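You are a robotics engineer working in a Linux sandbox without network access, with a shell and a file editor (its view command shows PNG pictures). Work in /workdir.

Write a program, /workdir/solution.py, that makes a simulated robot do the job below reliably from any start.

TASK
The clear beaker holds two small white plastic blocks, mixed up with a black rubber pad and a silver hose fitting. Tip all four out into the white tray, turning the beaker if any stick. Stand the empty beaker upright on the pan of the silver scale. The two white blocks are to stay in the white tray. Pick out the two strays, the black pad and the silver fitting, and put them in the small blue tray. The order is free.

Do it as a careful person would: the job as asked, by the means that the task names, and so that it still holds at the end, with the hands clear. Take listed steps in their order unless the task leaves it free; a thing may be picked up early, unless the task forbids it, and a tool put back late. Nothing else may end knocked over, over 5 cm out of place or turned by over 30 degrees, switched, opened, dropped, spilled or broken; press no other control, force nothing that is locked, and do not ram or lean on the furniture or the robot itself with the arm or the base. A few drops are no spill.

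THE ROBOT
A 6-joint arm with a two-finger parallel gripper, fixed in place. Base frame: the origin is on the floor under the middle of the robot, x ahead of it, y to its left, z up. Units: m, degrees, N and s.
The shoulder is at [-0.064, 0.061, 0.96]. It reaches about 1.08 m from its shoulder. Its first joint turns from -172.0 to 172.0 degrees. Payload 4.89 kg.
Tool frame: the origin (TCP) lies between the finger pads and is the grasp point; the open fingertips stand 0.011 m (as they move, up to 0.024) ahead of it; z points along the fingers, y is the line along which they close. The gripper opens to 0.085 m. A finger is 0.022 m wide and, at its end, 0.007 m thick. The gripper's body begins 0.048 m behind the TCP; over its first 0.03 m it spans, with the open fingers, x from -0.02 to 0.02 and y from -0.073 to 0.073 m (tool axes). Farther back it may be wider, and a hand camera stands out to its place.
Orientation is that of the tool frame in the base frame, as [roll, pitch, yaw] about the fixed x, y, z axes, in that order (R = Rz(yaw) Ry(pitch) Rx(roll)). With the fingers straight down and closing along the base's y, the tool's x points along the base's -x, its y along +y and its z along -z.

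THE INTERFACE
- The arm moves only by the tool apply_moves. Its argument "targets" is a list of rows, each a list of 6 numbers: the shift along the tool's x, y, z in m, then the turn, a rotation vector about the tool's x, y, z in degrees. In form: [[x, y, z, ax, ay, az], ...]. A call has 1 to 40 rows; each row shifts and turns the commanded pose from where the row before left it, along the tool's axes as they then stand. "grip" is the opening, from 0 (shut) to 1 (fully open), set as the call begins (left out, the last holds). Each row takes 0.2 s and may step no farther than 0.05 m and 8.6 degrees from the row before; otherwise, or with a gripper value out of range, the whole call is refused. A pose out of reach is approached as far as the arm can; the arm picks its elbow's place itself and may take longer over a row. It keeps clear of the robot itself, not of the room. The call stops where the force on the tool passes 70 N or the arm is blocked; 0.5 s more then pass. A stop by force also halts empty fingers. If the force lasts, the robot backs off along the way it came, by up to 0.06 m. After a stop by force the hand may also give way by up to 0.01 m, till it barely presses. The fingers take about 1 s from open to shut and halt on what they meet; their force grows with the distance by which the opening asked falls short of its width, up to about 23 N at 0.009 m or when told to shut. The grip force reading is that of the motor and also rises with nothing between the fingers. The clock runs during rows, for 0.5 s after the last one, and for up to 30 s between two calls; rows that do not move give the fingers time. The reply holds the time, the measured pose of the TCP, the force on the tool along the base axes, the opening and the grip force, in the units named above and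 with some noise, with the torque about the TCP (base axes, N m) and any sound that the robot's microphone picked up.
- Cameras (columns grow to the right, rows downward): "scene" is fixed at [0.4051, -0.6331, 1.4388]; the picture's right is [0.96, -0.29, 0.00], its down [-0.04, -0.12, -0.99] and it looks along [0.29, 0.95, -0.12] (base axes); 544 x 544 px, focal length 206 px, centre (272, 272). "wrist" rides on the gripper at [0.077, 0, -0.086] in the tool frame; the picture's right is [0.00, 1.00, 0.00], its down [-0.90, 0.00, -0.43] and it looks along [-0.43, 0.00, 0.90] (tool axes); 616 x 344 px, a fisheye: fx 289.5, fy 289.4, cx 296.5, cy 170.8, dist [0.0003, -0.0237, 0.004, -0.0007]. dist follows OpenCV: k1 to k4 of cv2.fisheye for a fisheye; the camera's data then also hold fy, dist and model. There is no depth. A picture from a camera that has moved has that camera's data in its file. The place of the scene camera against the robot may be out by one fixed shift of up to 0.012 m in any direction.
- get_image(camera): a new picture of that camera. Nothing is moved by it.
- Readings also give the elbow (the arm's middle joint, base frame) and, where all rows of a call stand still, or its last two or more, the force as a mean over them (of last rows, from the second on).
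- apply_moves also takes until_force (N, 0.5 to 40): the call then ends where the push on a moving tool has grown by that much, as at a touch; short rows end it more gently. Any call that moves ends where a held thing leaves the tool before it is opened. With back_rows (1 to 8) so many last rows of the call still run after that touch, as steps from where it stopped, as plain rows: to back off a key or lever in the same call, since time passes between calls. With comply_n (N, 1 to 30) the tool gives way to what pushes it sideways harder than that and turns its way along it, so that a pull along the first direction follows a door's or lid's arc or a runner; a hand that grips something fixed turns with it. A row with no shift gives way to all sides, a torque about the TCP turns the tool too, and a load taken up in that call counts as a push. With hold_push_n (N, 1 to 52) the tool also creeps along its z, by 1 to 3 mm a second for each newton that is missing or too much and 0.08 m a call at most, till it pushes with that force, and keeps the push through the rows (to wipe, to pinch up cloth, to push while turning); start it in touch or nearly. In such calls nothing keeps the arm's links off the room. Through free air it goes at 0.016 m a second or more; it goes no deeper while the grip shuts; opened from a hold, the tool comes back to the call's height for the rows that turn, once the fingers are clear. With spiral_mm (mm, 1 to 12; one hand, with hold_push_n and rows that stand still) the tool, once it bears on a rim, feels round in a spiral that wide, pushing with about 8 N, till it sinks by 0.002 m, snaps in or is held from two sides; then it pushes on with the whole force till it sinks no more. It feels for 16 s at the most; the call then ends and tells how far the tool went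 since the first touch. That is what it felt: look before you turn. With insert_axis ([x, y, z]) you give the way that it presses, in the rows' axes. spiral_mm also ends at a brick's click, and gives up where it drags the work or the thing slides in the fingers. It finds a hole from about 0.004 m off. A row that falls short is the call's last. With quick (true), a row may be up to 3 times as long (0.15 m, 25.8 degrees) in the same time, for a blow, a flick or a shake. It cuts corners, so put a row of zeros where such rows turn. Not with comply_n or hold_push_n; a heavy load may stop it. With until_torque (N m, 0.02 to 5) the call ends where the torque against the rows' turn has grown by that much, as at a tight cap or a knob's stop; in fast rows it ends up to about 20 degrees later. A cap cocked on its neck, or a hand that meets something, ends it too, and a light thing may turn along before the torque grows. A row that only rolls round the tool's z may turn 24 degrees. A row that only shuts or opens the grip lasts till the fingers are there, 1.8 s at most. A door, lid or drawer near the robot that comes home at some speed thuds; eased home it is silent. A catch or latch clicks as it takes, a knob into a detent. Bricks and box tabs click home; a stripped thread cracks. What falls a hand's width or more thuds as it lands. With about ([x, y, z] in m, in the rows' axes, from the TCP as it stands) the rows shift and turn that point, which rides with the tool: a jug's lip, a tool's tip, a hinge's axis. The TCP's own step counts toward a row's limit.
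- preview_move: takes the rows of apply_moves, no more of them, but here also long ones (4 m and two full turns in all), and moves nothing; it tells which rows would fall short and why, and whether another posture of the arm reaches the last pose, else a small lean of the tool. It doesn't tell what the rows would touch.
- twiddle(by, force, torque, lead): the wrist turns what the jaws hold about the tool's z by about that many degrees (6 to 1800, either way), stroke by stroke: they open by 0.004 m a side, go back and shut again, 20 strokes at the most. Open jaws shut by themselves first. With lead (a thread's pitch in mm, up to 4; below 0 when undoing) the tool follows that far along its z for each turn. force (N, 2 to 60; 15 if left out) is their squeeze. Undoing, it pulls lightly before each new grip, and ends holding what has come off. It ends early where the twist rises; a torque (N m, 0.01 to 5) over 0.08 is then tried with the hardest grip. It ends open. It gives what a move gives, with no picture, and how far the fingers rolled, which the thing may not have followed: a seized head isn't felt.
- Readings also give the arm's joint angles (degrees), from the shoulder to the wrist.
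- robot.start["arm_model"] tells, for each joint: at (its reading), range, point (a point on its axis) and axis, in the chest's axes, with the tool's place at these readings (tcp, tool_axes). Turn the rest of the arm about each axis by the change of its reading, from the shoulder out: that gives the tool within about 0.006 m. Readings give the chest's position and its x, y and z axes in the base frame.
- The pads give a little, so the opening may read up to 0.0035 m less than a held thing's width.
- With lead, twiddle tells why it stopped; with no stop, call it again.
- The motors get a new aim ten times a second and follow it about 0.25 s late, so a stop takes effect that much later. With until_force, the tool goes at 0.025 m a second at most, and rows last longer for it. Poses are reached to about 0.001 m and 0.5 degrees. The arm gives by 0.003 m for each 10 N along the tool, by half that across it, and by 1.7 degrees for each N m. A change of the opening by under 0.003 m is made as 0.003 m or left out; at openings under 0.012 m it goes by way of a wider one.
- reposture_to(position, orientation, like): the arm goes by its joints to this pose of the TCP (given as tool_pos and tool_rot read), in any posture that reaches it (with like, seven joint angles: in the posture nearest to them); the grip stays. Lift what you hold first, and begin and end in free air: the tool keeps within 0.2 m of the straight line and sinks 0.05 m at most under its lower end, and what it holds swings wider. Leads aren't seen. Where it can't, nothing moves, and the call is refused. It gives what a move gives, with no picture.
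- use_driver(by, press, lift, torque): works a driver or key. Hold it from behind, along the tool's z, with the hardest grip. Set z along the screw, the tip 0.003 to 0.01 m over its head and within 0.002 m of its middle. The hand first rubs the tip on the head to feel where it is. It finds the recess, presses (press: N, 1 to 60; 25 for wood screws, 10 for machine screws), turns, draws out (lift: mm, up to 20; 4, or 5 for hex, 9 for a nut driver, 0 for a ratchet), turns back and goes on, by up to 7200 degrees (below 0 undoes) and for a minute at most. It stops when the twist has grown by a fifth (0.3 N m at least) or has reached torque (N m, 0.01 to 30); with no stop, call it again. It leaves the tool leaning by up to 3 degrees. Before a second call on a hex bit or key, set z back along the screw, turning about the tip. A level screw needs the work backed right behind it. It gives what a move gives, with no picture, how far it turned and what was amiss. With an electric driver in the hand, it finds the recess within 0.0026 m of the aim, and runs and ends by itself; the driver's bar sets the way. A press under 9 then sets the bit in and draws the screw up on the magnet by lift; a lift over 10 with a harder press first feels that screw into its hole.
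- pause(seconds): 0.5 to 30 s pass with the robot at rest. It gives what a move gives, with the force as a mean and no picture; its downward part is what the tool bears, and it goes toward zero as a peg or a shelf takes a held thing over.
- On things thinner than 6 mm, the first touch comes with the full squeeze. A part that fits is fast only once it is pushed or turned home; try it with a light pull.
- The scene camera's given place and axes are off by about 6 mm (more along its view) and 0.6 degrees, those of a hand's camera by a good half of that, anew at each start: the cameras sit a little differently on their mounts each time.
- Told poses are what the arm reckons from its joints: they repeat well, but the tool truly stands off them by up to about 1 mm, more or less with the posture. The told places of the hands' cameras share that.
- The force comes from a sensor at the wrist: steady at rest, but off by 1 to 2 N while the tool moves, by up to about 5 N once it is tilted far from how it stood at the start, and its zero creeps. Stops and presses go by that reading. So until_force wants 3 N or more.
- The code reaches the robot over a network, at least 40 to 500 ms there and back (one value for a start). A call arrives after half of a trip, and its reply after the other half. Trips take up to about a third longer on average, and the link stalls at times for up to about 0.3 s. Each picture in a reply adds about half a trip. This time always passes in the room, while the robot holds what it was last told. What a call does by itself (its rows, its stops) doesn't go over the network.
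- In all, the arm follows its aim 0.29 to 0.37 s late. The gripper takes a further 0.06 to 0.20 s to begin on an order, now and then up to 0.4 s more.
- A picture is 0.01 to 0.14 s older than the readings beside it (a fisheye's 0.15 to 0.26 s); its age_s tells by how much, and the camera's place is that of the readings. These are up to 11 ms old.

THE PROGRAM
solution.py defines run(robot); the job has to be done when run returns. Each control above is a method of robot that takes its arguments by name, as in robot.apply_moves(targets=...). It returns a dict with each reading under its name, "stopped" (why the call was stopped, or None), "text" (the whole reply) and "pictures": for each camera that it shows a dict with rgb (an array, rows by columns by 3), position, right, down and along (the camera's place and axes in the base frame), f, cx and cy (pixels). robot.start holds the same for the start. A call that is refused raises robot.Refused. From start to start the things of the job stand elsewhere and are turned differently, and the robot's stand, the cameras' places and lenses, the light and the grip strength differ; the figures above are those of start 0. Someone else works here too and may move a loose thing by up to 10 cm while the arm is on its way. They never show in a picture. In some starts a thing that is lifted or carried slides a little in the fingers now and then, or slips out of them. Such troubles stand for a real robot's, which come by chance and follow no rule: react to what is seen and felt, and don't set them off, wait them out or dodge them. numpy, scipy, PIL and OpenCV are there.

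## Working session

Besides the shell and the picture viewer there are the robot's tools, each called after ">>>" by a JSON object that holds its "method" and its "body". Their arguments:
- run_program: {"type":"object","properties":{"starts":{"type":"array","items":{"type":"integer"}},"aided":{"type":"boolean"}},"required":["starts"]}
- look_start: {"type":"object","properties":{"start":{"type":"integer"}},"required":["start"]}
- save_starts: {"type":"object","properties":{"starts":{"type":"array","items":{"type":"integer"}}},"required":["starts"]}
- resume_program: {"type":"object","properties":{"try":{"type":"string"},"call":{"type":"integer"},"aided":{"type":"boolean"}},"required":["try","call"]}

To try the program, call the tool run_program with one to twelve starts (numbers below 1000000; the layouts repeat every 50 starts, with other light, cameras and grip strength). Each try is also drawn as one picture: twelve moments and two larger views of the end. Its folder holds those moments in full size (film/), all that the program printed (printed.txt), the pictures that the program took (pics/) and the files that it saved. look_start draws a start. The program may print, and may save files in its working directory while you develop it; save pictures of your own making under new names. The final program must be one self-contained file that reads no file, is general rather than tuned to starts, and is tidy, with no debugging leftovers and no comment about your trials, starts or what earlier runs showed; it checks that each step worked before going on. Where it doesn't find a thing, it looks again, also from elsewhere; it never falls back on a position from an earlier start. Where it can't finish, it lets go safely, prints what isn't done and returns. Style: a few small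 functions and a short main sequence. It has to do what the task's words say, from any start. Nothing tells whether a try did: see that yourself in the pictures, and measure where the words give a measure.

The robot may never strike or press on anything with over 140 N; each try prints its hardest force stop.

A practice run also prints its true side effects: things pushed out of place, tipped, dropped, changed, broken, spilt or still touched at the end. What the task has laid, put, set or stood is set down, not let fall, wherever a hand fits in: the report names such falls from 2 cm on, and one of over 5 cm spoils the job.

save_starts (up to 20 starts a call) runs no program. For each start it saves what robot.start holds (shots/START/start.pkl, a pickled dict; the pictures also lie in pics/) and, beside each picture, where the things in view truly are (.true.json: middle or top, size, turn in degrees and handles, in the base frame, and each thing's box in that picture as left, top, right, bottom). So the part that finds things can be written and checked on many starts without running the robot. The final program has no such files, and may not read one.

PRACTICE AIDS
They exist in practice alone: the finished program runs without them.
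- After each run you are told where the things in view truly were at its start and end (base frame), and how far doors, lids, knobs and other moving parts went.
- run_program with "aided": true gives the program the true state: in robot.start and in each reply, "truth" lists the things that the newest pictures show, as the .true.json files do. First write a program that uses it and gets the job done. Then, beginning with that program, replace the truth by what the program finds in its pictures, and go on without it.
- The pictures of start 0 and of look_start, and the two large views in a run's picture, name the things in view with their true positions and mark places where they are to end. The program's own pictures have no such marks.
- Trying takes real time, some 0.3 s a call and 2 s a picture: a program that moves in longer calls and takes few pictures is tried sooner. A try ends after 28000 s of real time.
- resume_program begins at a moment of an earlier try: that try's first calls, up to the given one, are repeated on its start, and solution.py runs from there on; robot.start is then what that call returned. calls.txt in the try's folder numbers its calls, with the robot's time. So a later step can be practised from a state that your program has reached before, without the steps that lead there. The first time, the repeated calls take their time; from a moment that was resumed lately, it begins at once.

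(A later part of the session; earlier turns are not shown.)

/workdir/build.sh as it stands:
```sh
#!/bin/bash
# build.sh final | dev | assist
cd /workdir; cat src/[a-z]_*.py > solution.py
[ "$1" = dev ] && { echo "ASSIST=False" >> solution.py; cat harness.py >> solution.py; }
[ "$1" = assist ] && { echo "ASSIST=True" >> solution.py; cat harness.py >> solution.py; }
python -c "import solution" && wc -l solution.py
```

```bash
cd /workdir && cat src/f_*.py src/g_*.py src/h_*.py; cat harness.py
```

```text
# ---------------------------------------------------------------- the beaker

SLANT = 55  # the tool's lean while it holds the beaker upright
OVER_BEAKER = [Viewpoint(0.16), Viewpoint(0.25), Viewpoint(0.25, aside=0.1)]

# The way of the pouring lip: the beaker's tilt, how far the lip has gone ahead, its height over the bench.
LIP_DOWN = [(55, 0, 0.15), (80, 0, 0.075), (90, 0, 0.053), (99, 0, 0.038)]
LIP_LOW = [(111, 0, 0.032), (117, 0.009, 0.026), (125, 0.011, 0.024), (135, 0.011, 0.032)]
LIP_SHAKE = [(150, 0.02, 0.05), (140, 0.02, 0.045)] * 3
LIP_UP = [(135, 0.015, 0.055), (105, 0.02, 0.085), (80, 0.02, 0.11), (55, 0.02, 0.16)]


def on_beaker(point, height, slant=SLANT):
    """Points of the held beaker in the tool frame; they are given from the middle of the base, x away from the hand."""
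    offsets = np.broadcast_arrays(point.real + 0.004, point.imag, height - 0.066)
    return frame(Pose(0j, 0, 0, slant))[1].inv().apply(np.transpose(offsets))


LIP = on_beaker(0.035, 0.095)
NEAR_SIDE = cis(np.linspace(120, 240, 41))
SLIDES = np.arange(-0.004, 0.04, 0.001)


def beaker_at(arm, spot, z, slant=SLANT):
    """The pose that holds the beaker upright there, turned aside as far as the elbow needs."""
    for heading in arm.bearing(spot) - np.arange(15, 101, 5):
        if arm.radius(spot - 0.248 * cis(heading)) > 0.335:
            break
    return placing(on_beaker(0, 0, slant), Pose(spot, z, heading, slant))


def past_beaker(arm, eye, shape):
    """Locates a thing beside the held beaker, first from the side that the arm comes from."""
    side = np.sign(arm.bearing(arm.pose.spot) - arm.bearing(eye.places[shape.name].spot)) or 1
    return eye.locate(shape, [Viewpoint(0.3, aside=0.22 * side), Viewpoint(0.3, aside=-0.22 * side)])


def hold_of(arm, eye):
    """The lean at which the held beaker is upright, and how far it has slid, told by the dark arcs of base and rim."""
    view, (position, turn) = eye.view(), arm.measured()
    dark = lines(-shade(view.rgb) / 2, 1, 7)

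    def support(radius, height, slant):
        u, v = view.pixels(position + turn.apply(on_beaker(radius * NEAR_SIDE, height, slant)))
        along = np.gradient(u + 1j * v)
        return np.percentile(-np.real(ndimage.map_coordinates(dark, [v, u], order=1) * (abs(along) / along) ** 2), 35)
    score, slant, slide = max((support(0.0335, -slide, slant) + support(0.0345, 0.095 - slide, slant), slant, slide)
                              for slant in range(SLANT, -31, -5) for slide in SLIDES)
    return (slant, slide) if score > 0.35 else (SLANT, SLIDES[-1])  # no arc shows if it has slid straight to its rim


def check_hold(arm, eye):
    slant, slide = hold_of(arm, eye)
    if slant < SLANT - 10 or slide > 0.006:
        raise Trouble("the beaker has shifted in the fingers")


def shows_through_beaker(arm, eye, thing):
    """Whether a thing under the held beaker is still in place; the glass shrinks it toward the sides."""
    picture = arm.picture()
    rows, columns = np.indices(picture["rgb"].shape[:2], np.float32)
    columns -= picture["cx"]
    rgb = cv2.remap(picture["rgb"], picture["cx"] + columns / (1 + (columns / 175) ** 2), rows, cv2.INTER_LINEAR)
    found = match([View({**picture, "rgb": rgb}, eye.shift, eye.clear)], thing.shape, thing.spot, 0.05, 0.0015)
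    return bool(found) and found[0].score > 0.35 and abs(found[0].spot - thing.spot) < 0.01


def take_beaker(arm, eye):
    arm.grip(OPEN)
    beaker = eye.locate(BEAKER, OVER_BEAKER)
    hold = beaker_at(arm, beaker.spot, beaker.ground)
    before = placing((0, 0, 0.05), hold)
    arm.go(Pose(beaker.spot - 0.05 * cis(hold.heading), beaker.ground + 0.135, hold.heading, 30), before)
    if not arm.feel(hold, pace=0.12):
        arm.go(before)
        raise Trouble("a finger touched something beside the beaker")
    arm.grip(0)
    if not 0.06 < arm.width < 0.076:
        arm.grip(OPEN)
        raise Trouble("the fingers missed the beaker")
    arm.go(raised(hold, 0.085), raised(hold, 0.12)._replace(lean=25), pace=0.5)
    check_hold(arm, eye)


def stand_beaker(arm, eye, spot, ground):
    """Lowers the beaker upright till it touches, however it has swung or slid in the fingers, and lets go."""
    arm.travel(beaker_at(arm, spot, ground + 0.06), BENCH + (0.23 if abs(arm.pose.spot - spot) > 0.1 else 0))
    down = beaker_at(arm, spot, ground, hold_of(arm, eye)[0])
    arm.go(raised(down, 0.06), pace=0.5)
    if arm.feel(raised(down, -0.028), pace=0.08):
        raise Trouble("the beaker did not touch down")
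    arm.grip(OPEN)
    eye.places["beaker"] = eye.places["beaker"]._replace(spot=spot, ground=ground)
    back = placing((0, 0, 0.06), arm.pose)
    arm.go(back, raised(back, 0.08)._replace(lean=30))


def plan_pour(arm, eye, tray, stages, lift):
    """The poses of each stage, with the lip close to the near wall and the hand as nearly along the bench as may be."""
    bearing = arm.bearing(tray.spot)
    along_bench = bearing + np.clip(wrap(eye.places["scale"].yaw - bearing), -90, -60)
    for heading in along_bench - np.array([*range(0, 70, 7), -7, -14]):
        line = tray.spot - np.arange(0, 0.05, 0.001) * cis(heading)
        lip = line[room_in(tray, line) > 0.022][-1]
        plan = [[placing(LIP, Pose(lip + ahead * cis(heading), BENCH + z + lift, heading, SLANT - tilt))
                 for tilt, ahead, z in stage] for stage in stages]
        if all(arm.reaches([raised(pose, 0, spare * cis(bearing)) for pose in sum(plan, [])]) for spare in (0.02, 0)):
            return plan
    raise Trouble("the white tray is out of reach")


@persistent
def pour(arm, eye, shake=False):
    """Tips the beaker slowly over its far lip, low in the white tray, so that nothing bounces out."""
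    if not arm.has_beaker:
        take_beaker(arm, eye)
    for _ in range(2):
        tray = past_beaker(arm, eye, WHITE_TRAY)
        down, low, out = plan_pour(arm, eye, tray, [LIP_DOWN, LIP_LOW, LIP_SHAKE * shake + LIP_UP], 0.018 * shake)
        arm.travel(down[0], BENCH + 0.2)
        if shows_through_beaker(arm, eye, tray):
            break
    check_hold(arm, eye)
    arm.go(*down, pace=0.4)
    arm.go(*low, pace=0.06)
    arm.go(*out)


def pan_of(scale):
    return scale.spot + 0.017j * cis(scale.yaw)


def is_on_pan(eye):
    pan = pan_of(eye.locate(SCALE, [OUT_OF_GLARE, Viewpoint(0.3), Viewpoint(0.3, aside=0.1)]))
    return abs(eye.locate(BEAKER, OVER_BEAKER).spot - pan) < 0.03


@persistent
def weigh(arm, eye):
    if not arm.has_beaker:
        if is_on_pan(eye):
            return
        take_beaker(arm, eye)
    stand_beaker(arm, eye, pan_of(past_beaker(arm, eye, SCALE)), PAN)
    if not is_on_pan(eye):
        raise Trouble("the beaker is off the middle of the pan")


# ---------------------------------------------------------------- the strays

TIP = 0.0235  # how far the nearly shut fingertips stand ahead of the TCP
OVERHEAD = [Viewpoint(0.18, 180, 20), Viewpoint(0.24, 180, 25), Viewpoint(0.32)]
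SIDEWAYS = [Viewpoint(0.2, 180, 20, 0.12), Viewpoint(0.2, 180, 45), Viewpoint(0.2, 180, 20, -0.12)]
OVER_BLUE = [Viewpoint(0.17, 180, 20, aim=10), Viewpoint(0.28, 180, 20, aim=10)]
STRAYS, BLOCKS = ["fitting", "pad"], ["block", "block"]
MOVES = 16  # the most picks and drags that the sorting may take


@persistent
def look_into_tray(arm, eye, names):
    """The white tray and the named parts in it; looks from the sides for those that don't show from above."""
    arm.grip(OPEN)
    tray = eye.locate(WHITE_TRAY, OVERHEAD)
    parts = parts_in(eye.last, tray, names)
    for viewpoint in SIDEWAYS:
        if lacking(names, parts):
            parts = parts_in(eye.look(tray.spot, BENCH + WHITE_TRAY.height, viewpoint), tray, names, parts)
    return tray, parts


def on_bench(eye, guess):
    """A closer sight of a part, if the bench was bare there at first and it shows at one spot from two sides."""
    maps = evidence(eye.first_sweep, ["black", "collar"], guess.spot, 4, 0.002, BENCH + guess.shape.height)[1]
    if max(values.real.max() for values in maps.values()) > 0.5:
        return None
    views = [eye.look(guess.spot, BENCH, Viewpoint(0.22, 180, 20, aside)) for aside in (-0.07, 0, 0.07)]
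    sights = [part for view in views for part in candidates(view, guess.shape.name, guess.spot, 0.004)[:1]
              if part.score > 0.4 and abs(part.spot - guess.spot) < 0.004]
    return best_first(sights)[0] if len(sights) > 1 else None


def find_lost(eye):
    """A stray that has fallen on the bench round the two trays."""
    white, blue = eye.places["white tray"], eye.places["blue tray"]
    for spot in np.linspace(white.spot, blue.spot, int(abs(blue.spot - white.spot) / 0.1) + 2):
        view = eye.look(spot, BENCH, OVERHEAD[1])
        for guess in best_first(part for name in STRAYS for part in candidates(view, name, spot, 0.14)):
            outside = box_distance(within(blue, guess.spot), 0.03 + 0.05j) > 0
            if outside and guess.score > 0.5 and (part := on_bench(eye, guess)):
                return part
    raise Trouble("a stray shows neither in a tray nor on the bench")


def pointing_down(arm, eye, spot, angle, height):
    """The fingertips at a height over the spot, closing along the angle, the camera toward the bench's free front."""
    heading = arm.bearing(spot)
    away = heading + np.clip(wrap(eye.places["scale"].yaw + 90 - heading), -60, 60)
    roll = heading - away + wrap(away - angle - 90, 180)
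    return arm.least_lean(placing((0, 0, TIP), Pose(spot, height, heading, lean, roll)) for lean in range(0, 31, 3))


def lower(arm, pose, opening):
    """Brings the fingers down into the tray; False if they touched something on the way."""
    arm.travel(raised(pose, 0.05), BENCH + 0.13)
    arm.grip(opening)
    arm.go(raised(pose, 0.034), pace=0.5)
    return arm.feel(pose) or arm.pose.z < pose.z + 0.004


def drag_free(arm, eye, drag):
    """Lays a fingertip lightly on a part, and slides, rolls or topples it away from the wall."""
    if not lower(arm, pointing_down(arm, eye, drag.spot, drag.closing, TRAY_FLOOR + 0.003), drag.opening):
        arm.follow(arm.path([raised(arm.pose, 0, STROKE * cis(drag.angle))], 0.07), hold_push_n=2)
    arm.go(raised(arm.pose, 0.05), pace=0.5)


def pick(arm, eye, grip):
    low = pointing_down(arm, eye, grip.spot, grip.angle, grip.part.ground + grip.height)
    if not lower(arm, low, grip.opening):
        raise Trouble("the fingers did not get down between the parts")
    arm.grip(0)
    if not 0.002 < arm.width < max(grip.width, 0.005) + 0.0013:
        arm.grip(arm.width + 0.006)
        raise Trouble("the fingers did not close on one part alone")
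    arm.taken = low
    arm.go(raised(low, 0.043), pace=0.4)


def set_down(arm, low):
    """Opens only a little, for the blue tray is hardly wider than the fingers."""
    arm.travel(raised(low, 0.035))
    arm.feel(low)
    arm.grip(max(arm.width + 0.006, 0.02))
    arm.go(placing((0, 0, 0.05), arm.pose), pace=0.5)
    arm.grip(OPEN)


def move_aside(arm, eye, grip, spot):
    pick(arm, eye, grip)
    set_down(arm, raised(arm.taken, 0, spot - grip.spot))


def move_to_blue(arm, eye, grip):
    """Sets the stray down in a free half of the blue tray."""
    pick(arm, eye, grip)
    position, turn = frame(arm.taken)
    along = grip.part.shape.body.real
    middle = grip.part.spot + (along.min() + along.max()) / 2 * cis(grip.part.yaw)
    held = turn.inv().apply([middle.real, middle.imag, grip.part.ground + 0.007] - position)
    blue = eye.locate(BLUE_TRAY, OVER_BLUE)
    covered = covered_in(eye.last, blue)
    spot = min(blue.spot + np.array([-0.021j, 0.021j]) * cis(blue.yaw),
               key=lambda s: max(sum(np.sum(abs(patch - s) < 0.022) for patch in covered), 30) - arm.radius(s))
    poses = (Pose(spot, TRAY_FLOOR + 0.008 + 0.00012 * lean, arm.bearing(spot) + 10, lean, 180)
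             for lean in range(20, 56, 5))
    set_down(arm, arm.least_lean(placing(held, pose) for pose in poses))


def moves(eye, strays, parts, tray):
    """What may be done next, the most promising first: take a stray, else make room for the fingers."""
    things = [*parts, tray, eye.places["blue tray"]]
    inside = [stray for stray in strays if stray in parts]
    near = [part for part in parts if part not in strays and any(abs(part.spot - s.spot) < 0.04 for s in inside)]
    yield from ((move_to_blue, grip) for grip in best_grips(strays, things, 0.001))
    yield from ((move_aside, grip, free_spot(grip, parts, tray)) for grip in best_grips(near, things, 0.0005))
    yield from ((drag_free, drag) for turn in zip(*(drags(stray, things, tray) for stray in inside)) for drag in turn)
    yield from ((move_to_blue, grip) for stray in strays for grip in grips(stray, things) if grip.merit > -0.002)


def next_move(arm, eye, left, tried):
    """Looks for the strays that are left, and chooses the best move that has not been tried yet."""
    tray, parts = look_into_tray(arm, eye, left + BLOCKS)
    strays = [part for part in parts if part.shape.name in left] or [find_lost(eye)]
    for action, move, *args in moves(eye, strays, parts, tray):
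        local = within(tray, move.spot)
        if all(abs(local - spot) > 0.003 or abs(wrap(move.angle - angle, 180)) > 12 for spot, angle in tried):
            tried.append((local, move.angle))
            return action, move, *args
    raise Trouble(f"there is no way to grip the {strays[0].shape.name}")


@persistent
def count_in_blue(arm, eye):
    """How many parts lie in the blue tray; two that touch make one large patch."""
    blue = eye.locate(BLUE_TRAY, OVER_BLUE)
    return sum(1 + (len(patch) > 410) for patch in covered_in(eye.last, blue))


def sort_strays(arm, eye):
    left, count, tried = STRAYS, 0, []
    while count < len(STRAYS):
        if len(tried) == MOVES:
            raise Trouble("a stray could not be moved")
        action, move, *args = next_move(arm, eye, left, tried)
        try:
            action(arm, eye, move, *args)
        except Trouble:
            let_go(arm, eye)
        if action is move_to_blue:
            before, count = count, min(count_in_blue(arm, eye), count + 1)
            left = lacking(STRAYS, [move.part]) if count > before else left


# ---------------------------------------------------------------- the job

def pour_rest(arm, eye):
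    if len(look_into_tray(arm, eye, STRAYS + BLOCKS)[1]) < 4:
        pour(arm, eye, True)
        weigh(arm, eye)


def check_blocks(arm, eye):
    if len(look_into_tray(arm, eye, BLOCKS)[1]) < 2:
        raise Trouble("a block does not show in the white tray")


def run(robot):
    arm = Arm(robot)
    eye = Eye(arm)
    steps = [("tip the beaker out", pour),
             ("stand it on the scale", weigh),
             ("get all four parts into the white tray", pour_rest),
             ("move the strays to the blue tray", sort_strays),
             ("leave the beaker on the pan", weigh),
             ("leave the two blocks in the white tray", check_blocks)]
    try:
        while steps:
            steps[0][1](arm, eye)
            steps.pop(0)
    except (Trouble, robot.Refused) as trouble:
        print(f"Stopped, because {trouble}. Not done:", "; ".join(name for name, _ in steps))
    with suppress(Trouble, robot.Refused):
        let_go(arm, eye)
        arm.go(raised(arm.pose, 0.1))


# ======== dev harness (not part of the final program)
import pickle, sys, traceback
LOG=[];EV=[]
NAMES={'beaker':'lab beaker','white tray':'weighing tray','blue tray':'spacer tray','scale':'bench scale pan','pad':'spare clamp pad','fitting':'hose fitting','block':'guide block'}
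TRUE={}
def chain():
    f=sys._getframe(2);o=[]
    while f and f.f_code.co_name!='run':
        n=f.f_code.co_name
        if n[0] not in '<_': o.append(n)
        f=f.f_back
    return '/'.join(o[::-1])
def _note(r):
    for k,n in NAMES.items():
        for t in r.get('truth',[]):
            if t['name']==n and (k=='scale' or 'centre' in t):
                p=t.get('centre',t.get('top'));s=complex(p[0],p[1])
                if k=='scale': s-=.017j*cis(t['yaw'])
                TRUE[k]=(s,t['yaw'])
class _Robot:
    def __init__(s,r): s.r=r;s.start=r.start;s.Refused=r.Refused;s.last=r.start;s.n=0;_note(r.start)
    def apply_moves(s,**k):
        r=s.last=s.r.apply_moves(**k);s.n+=1
        EV.append(dict(kind='move',n=s.n,at=chain(),rows=len(k['targets']),opt={a:b for a,b in k.items() if a!='targets'},text=r['text'] if r['stopped'] or 'sound' in r['text'] else '',
            **{a:r[a] for a in('t','stopped','tool_pos','tool_rot','width','ft_force','joint angles')}))
        return r
    def get_image(s,camera):
        r=s.r.get_image(camera=camera);_note(r);s.n+=1;at=chain()
        LOG.append(dict(tag='fan' if 'sweep' in at else at,n=s.n,pic=r['pictures'][camera],truth=r.get('truth',[]),p=np.array(s.last['tool_pos']),
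            R=Rotation.from_euler('xyz',s.last['tool_rot'],degrees=True).as_matrix(),width=s.last['width'],t=s.last['t']))
        return r
    def __getattr__(s,a): return getattr(s.r,a)
def _spy(name):
    f=globals()[name]
    def _g(*a,**k):
        e=dict(kind=name,at=chain(),pic=len(LOG)-1,args=[x for x in a if isinstance(x,(Grip,Drag,Found,float,int,complex,str))]);EV.append(e)
        try: e['out']=out=f(*a,**k)
        except Trouble as t: e['out']='Trouble '+str(t);raise
        return out
    globals()[name]=_g
_match=match
def match(views,shape,centre,radius,*a,**k):
    out=_match(views,shape,centre,radius,*a,**k)
    if shape.name in('beaker','white tray','blue tray','scale'):
        T=TRUE.get(shape.name);e=dict(kind='match',name=shape.name,at=chain(),pic=len(LOG)-1,nviews=len(views),out=[f[:3] for f in out],true=T,centre=centre,args=a[:2]);EV.append(e)
        if ASSIST and T and (not out or abs(out[0].spot-T[0])>(.03 if len(views)>1 else .008) or (len(views)==1 and out[0].score<.35)):
            e['assisted']=True;out=[Found(*T,.9,shape,a[1] if len(a)>1 else BENCH)]+out
    return out
for _n in('parts_in','pick','shove_apart','move_aside','drag_free','set_down','take_beaker','pour','stand_beaker','calibrate','check_hold','shows_through_beaker','find_lost','on_bench','covered_in','plan_pour','is_on_pan'):
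    if _n in globals(): _spy(_n)
def _init(self,msg):
    Exception.__init__(self,msg);at=chain()
    if 'confirm' not in at: print('trouble:',str(msg)[:90]);EV.append(dict(kind='trouble',at=at,pic=len(LOG)-1,args=[],out=str(msg)))
Trouble.__init__=_init
_run=run
def run(robot):
    try: _run(_Robot(robot))
    except Exception: traceback.print_exc(file=sys.stdout)
    finally:
        def plain(x):
            if isinstance(x,Found) and x.shape.name=='fitting' and x.shape.period==60: return ('Found',*x[:3],x.shape.name,x.shape.height)
            if isinstance(x,Found): return ('Found',*x[:3],x.shape.name,x.shape.height)
            if isinstance(x,Grip): return ('Grip',*x[:-1],plain(x.part))
            if isinstance(x,Drag): return ('Drag',*x)
            if isinstance(x,dict): return {k:plain(v) for k,v in x.items()}
            if isinstance(x,(list,tuple)): return [plain(v) for v in x]
            return x
        pickle.dump(LOG,open('log.pkl','wb'));pickle.dump(plain(EV),open('ev.pkl','wb'))
```

```bash
cd /workdir && ./build.sh dev
```

```text
1094 solution.py
```

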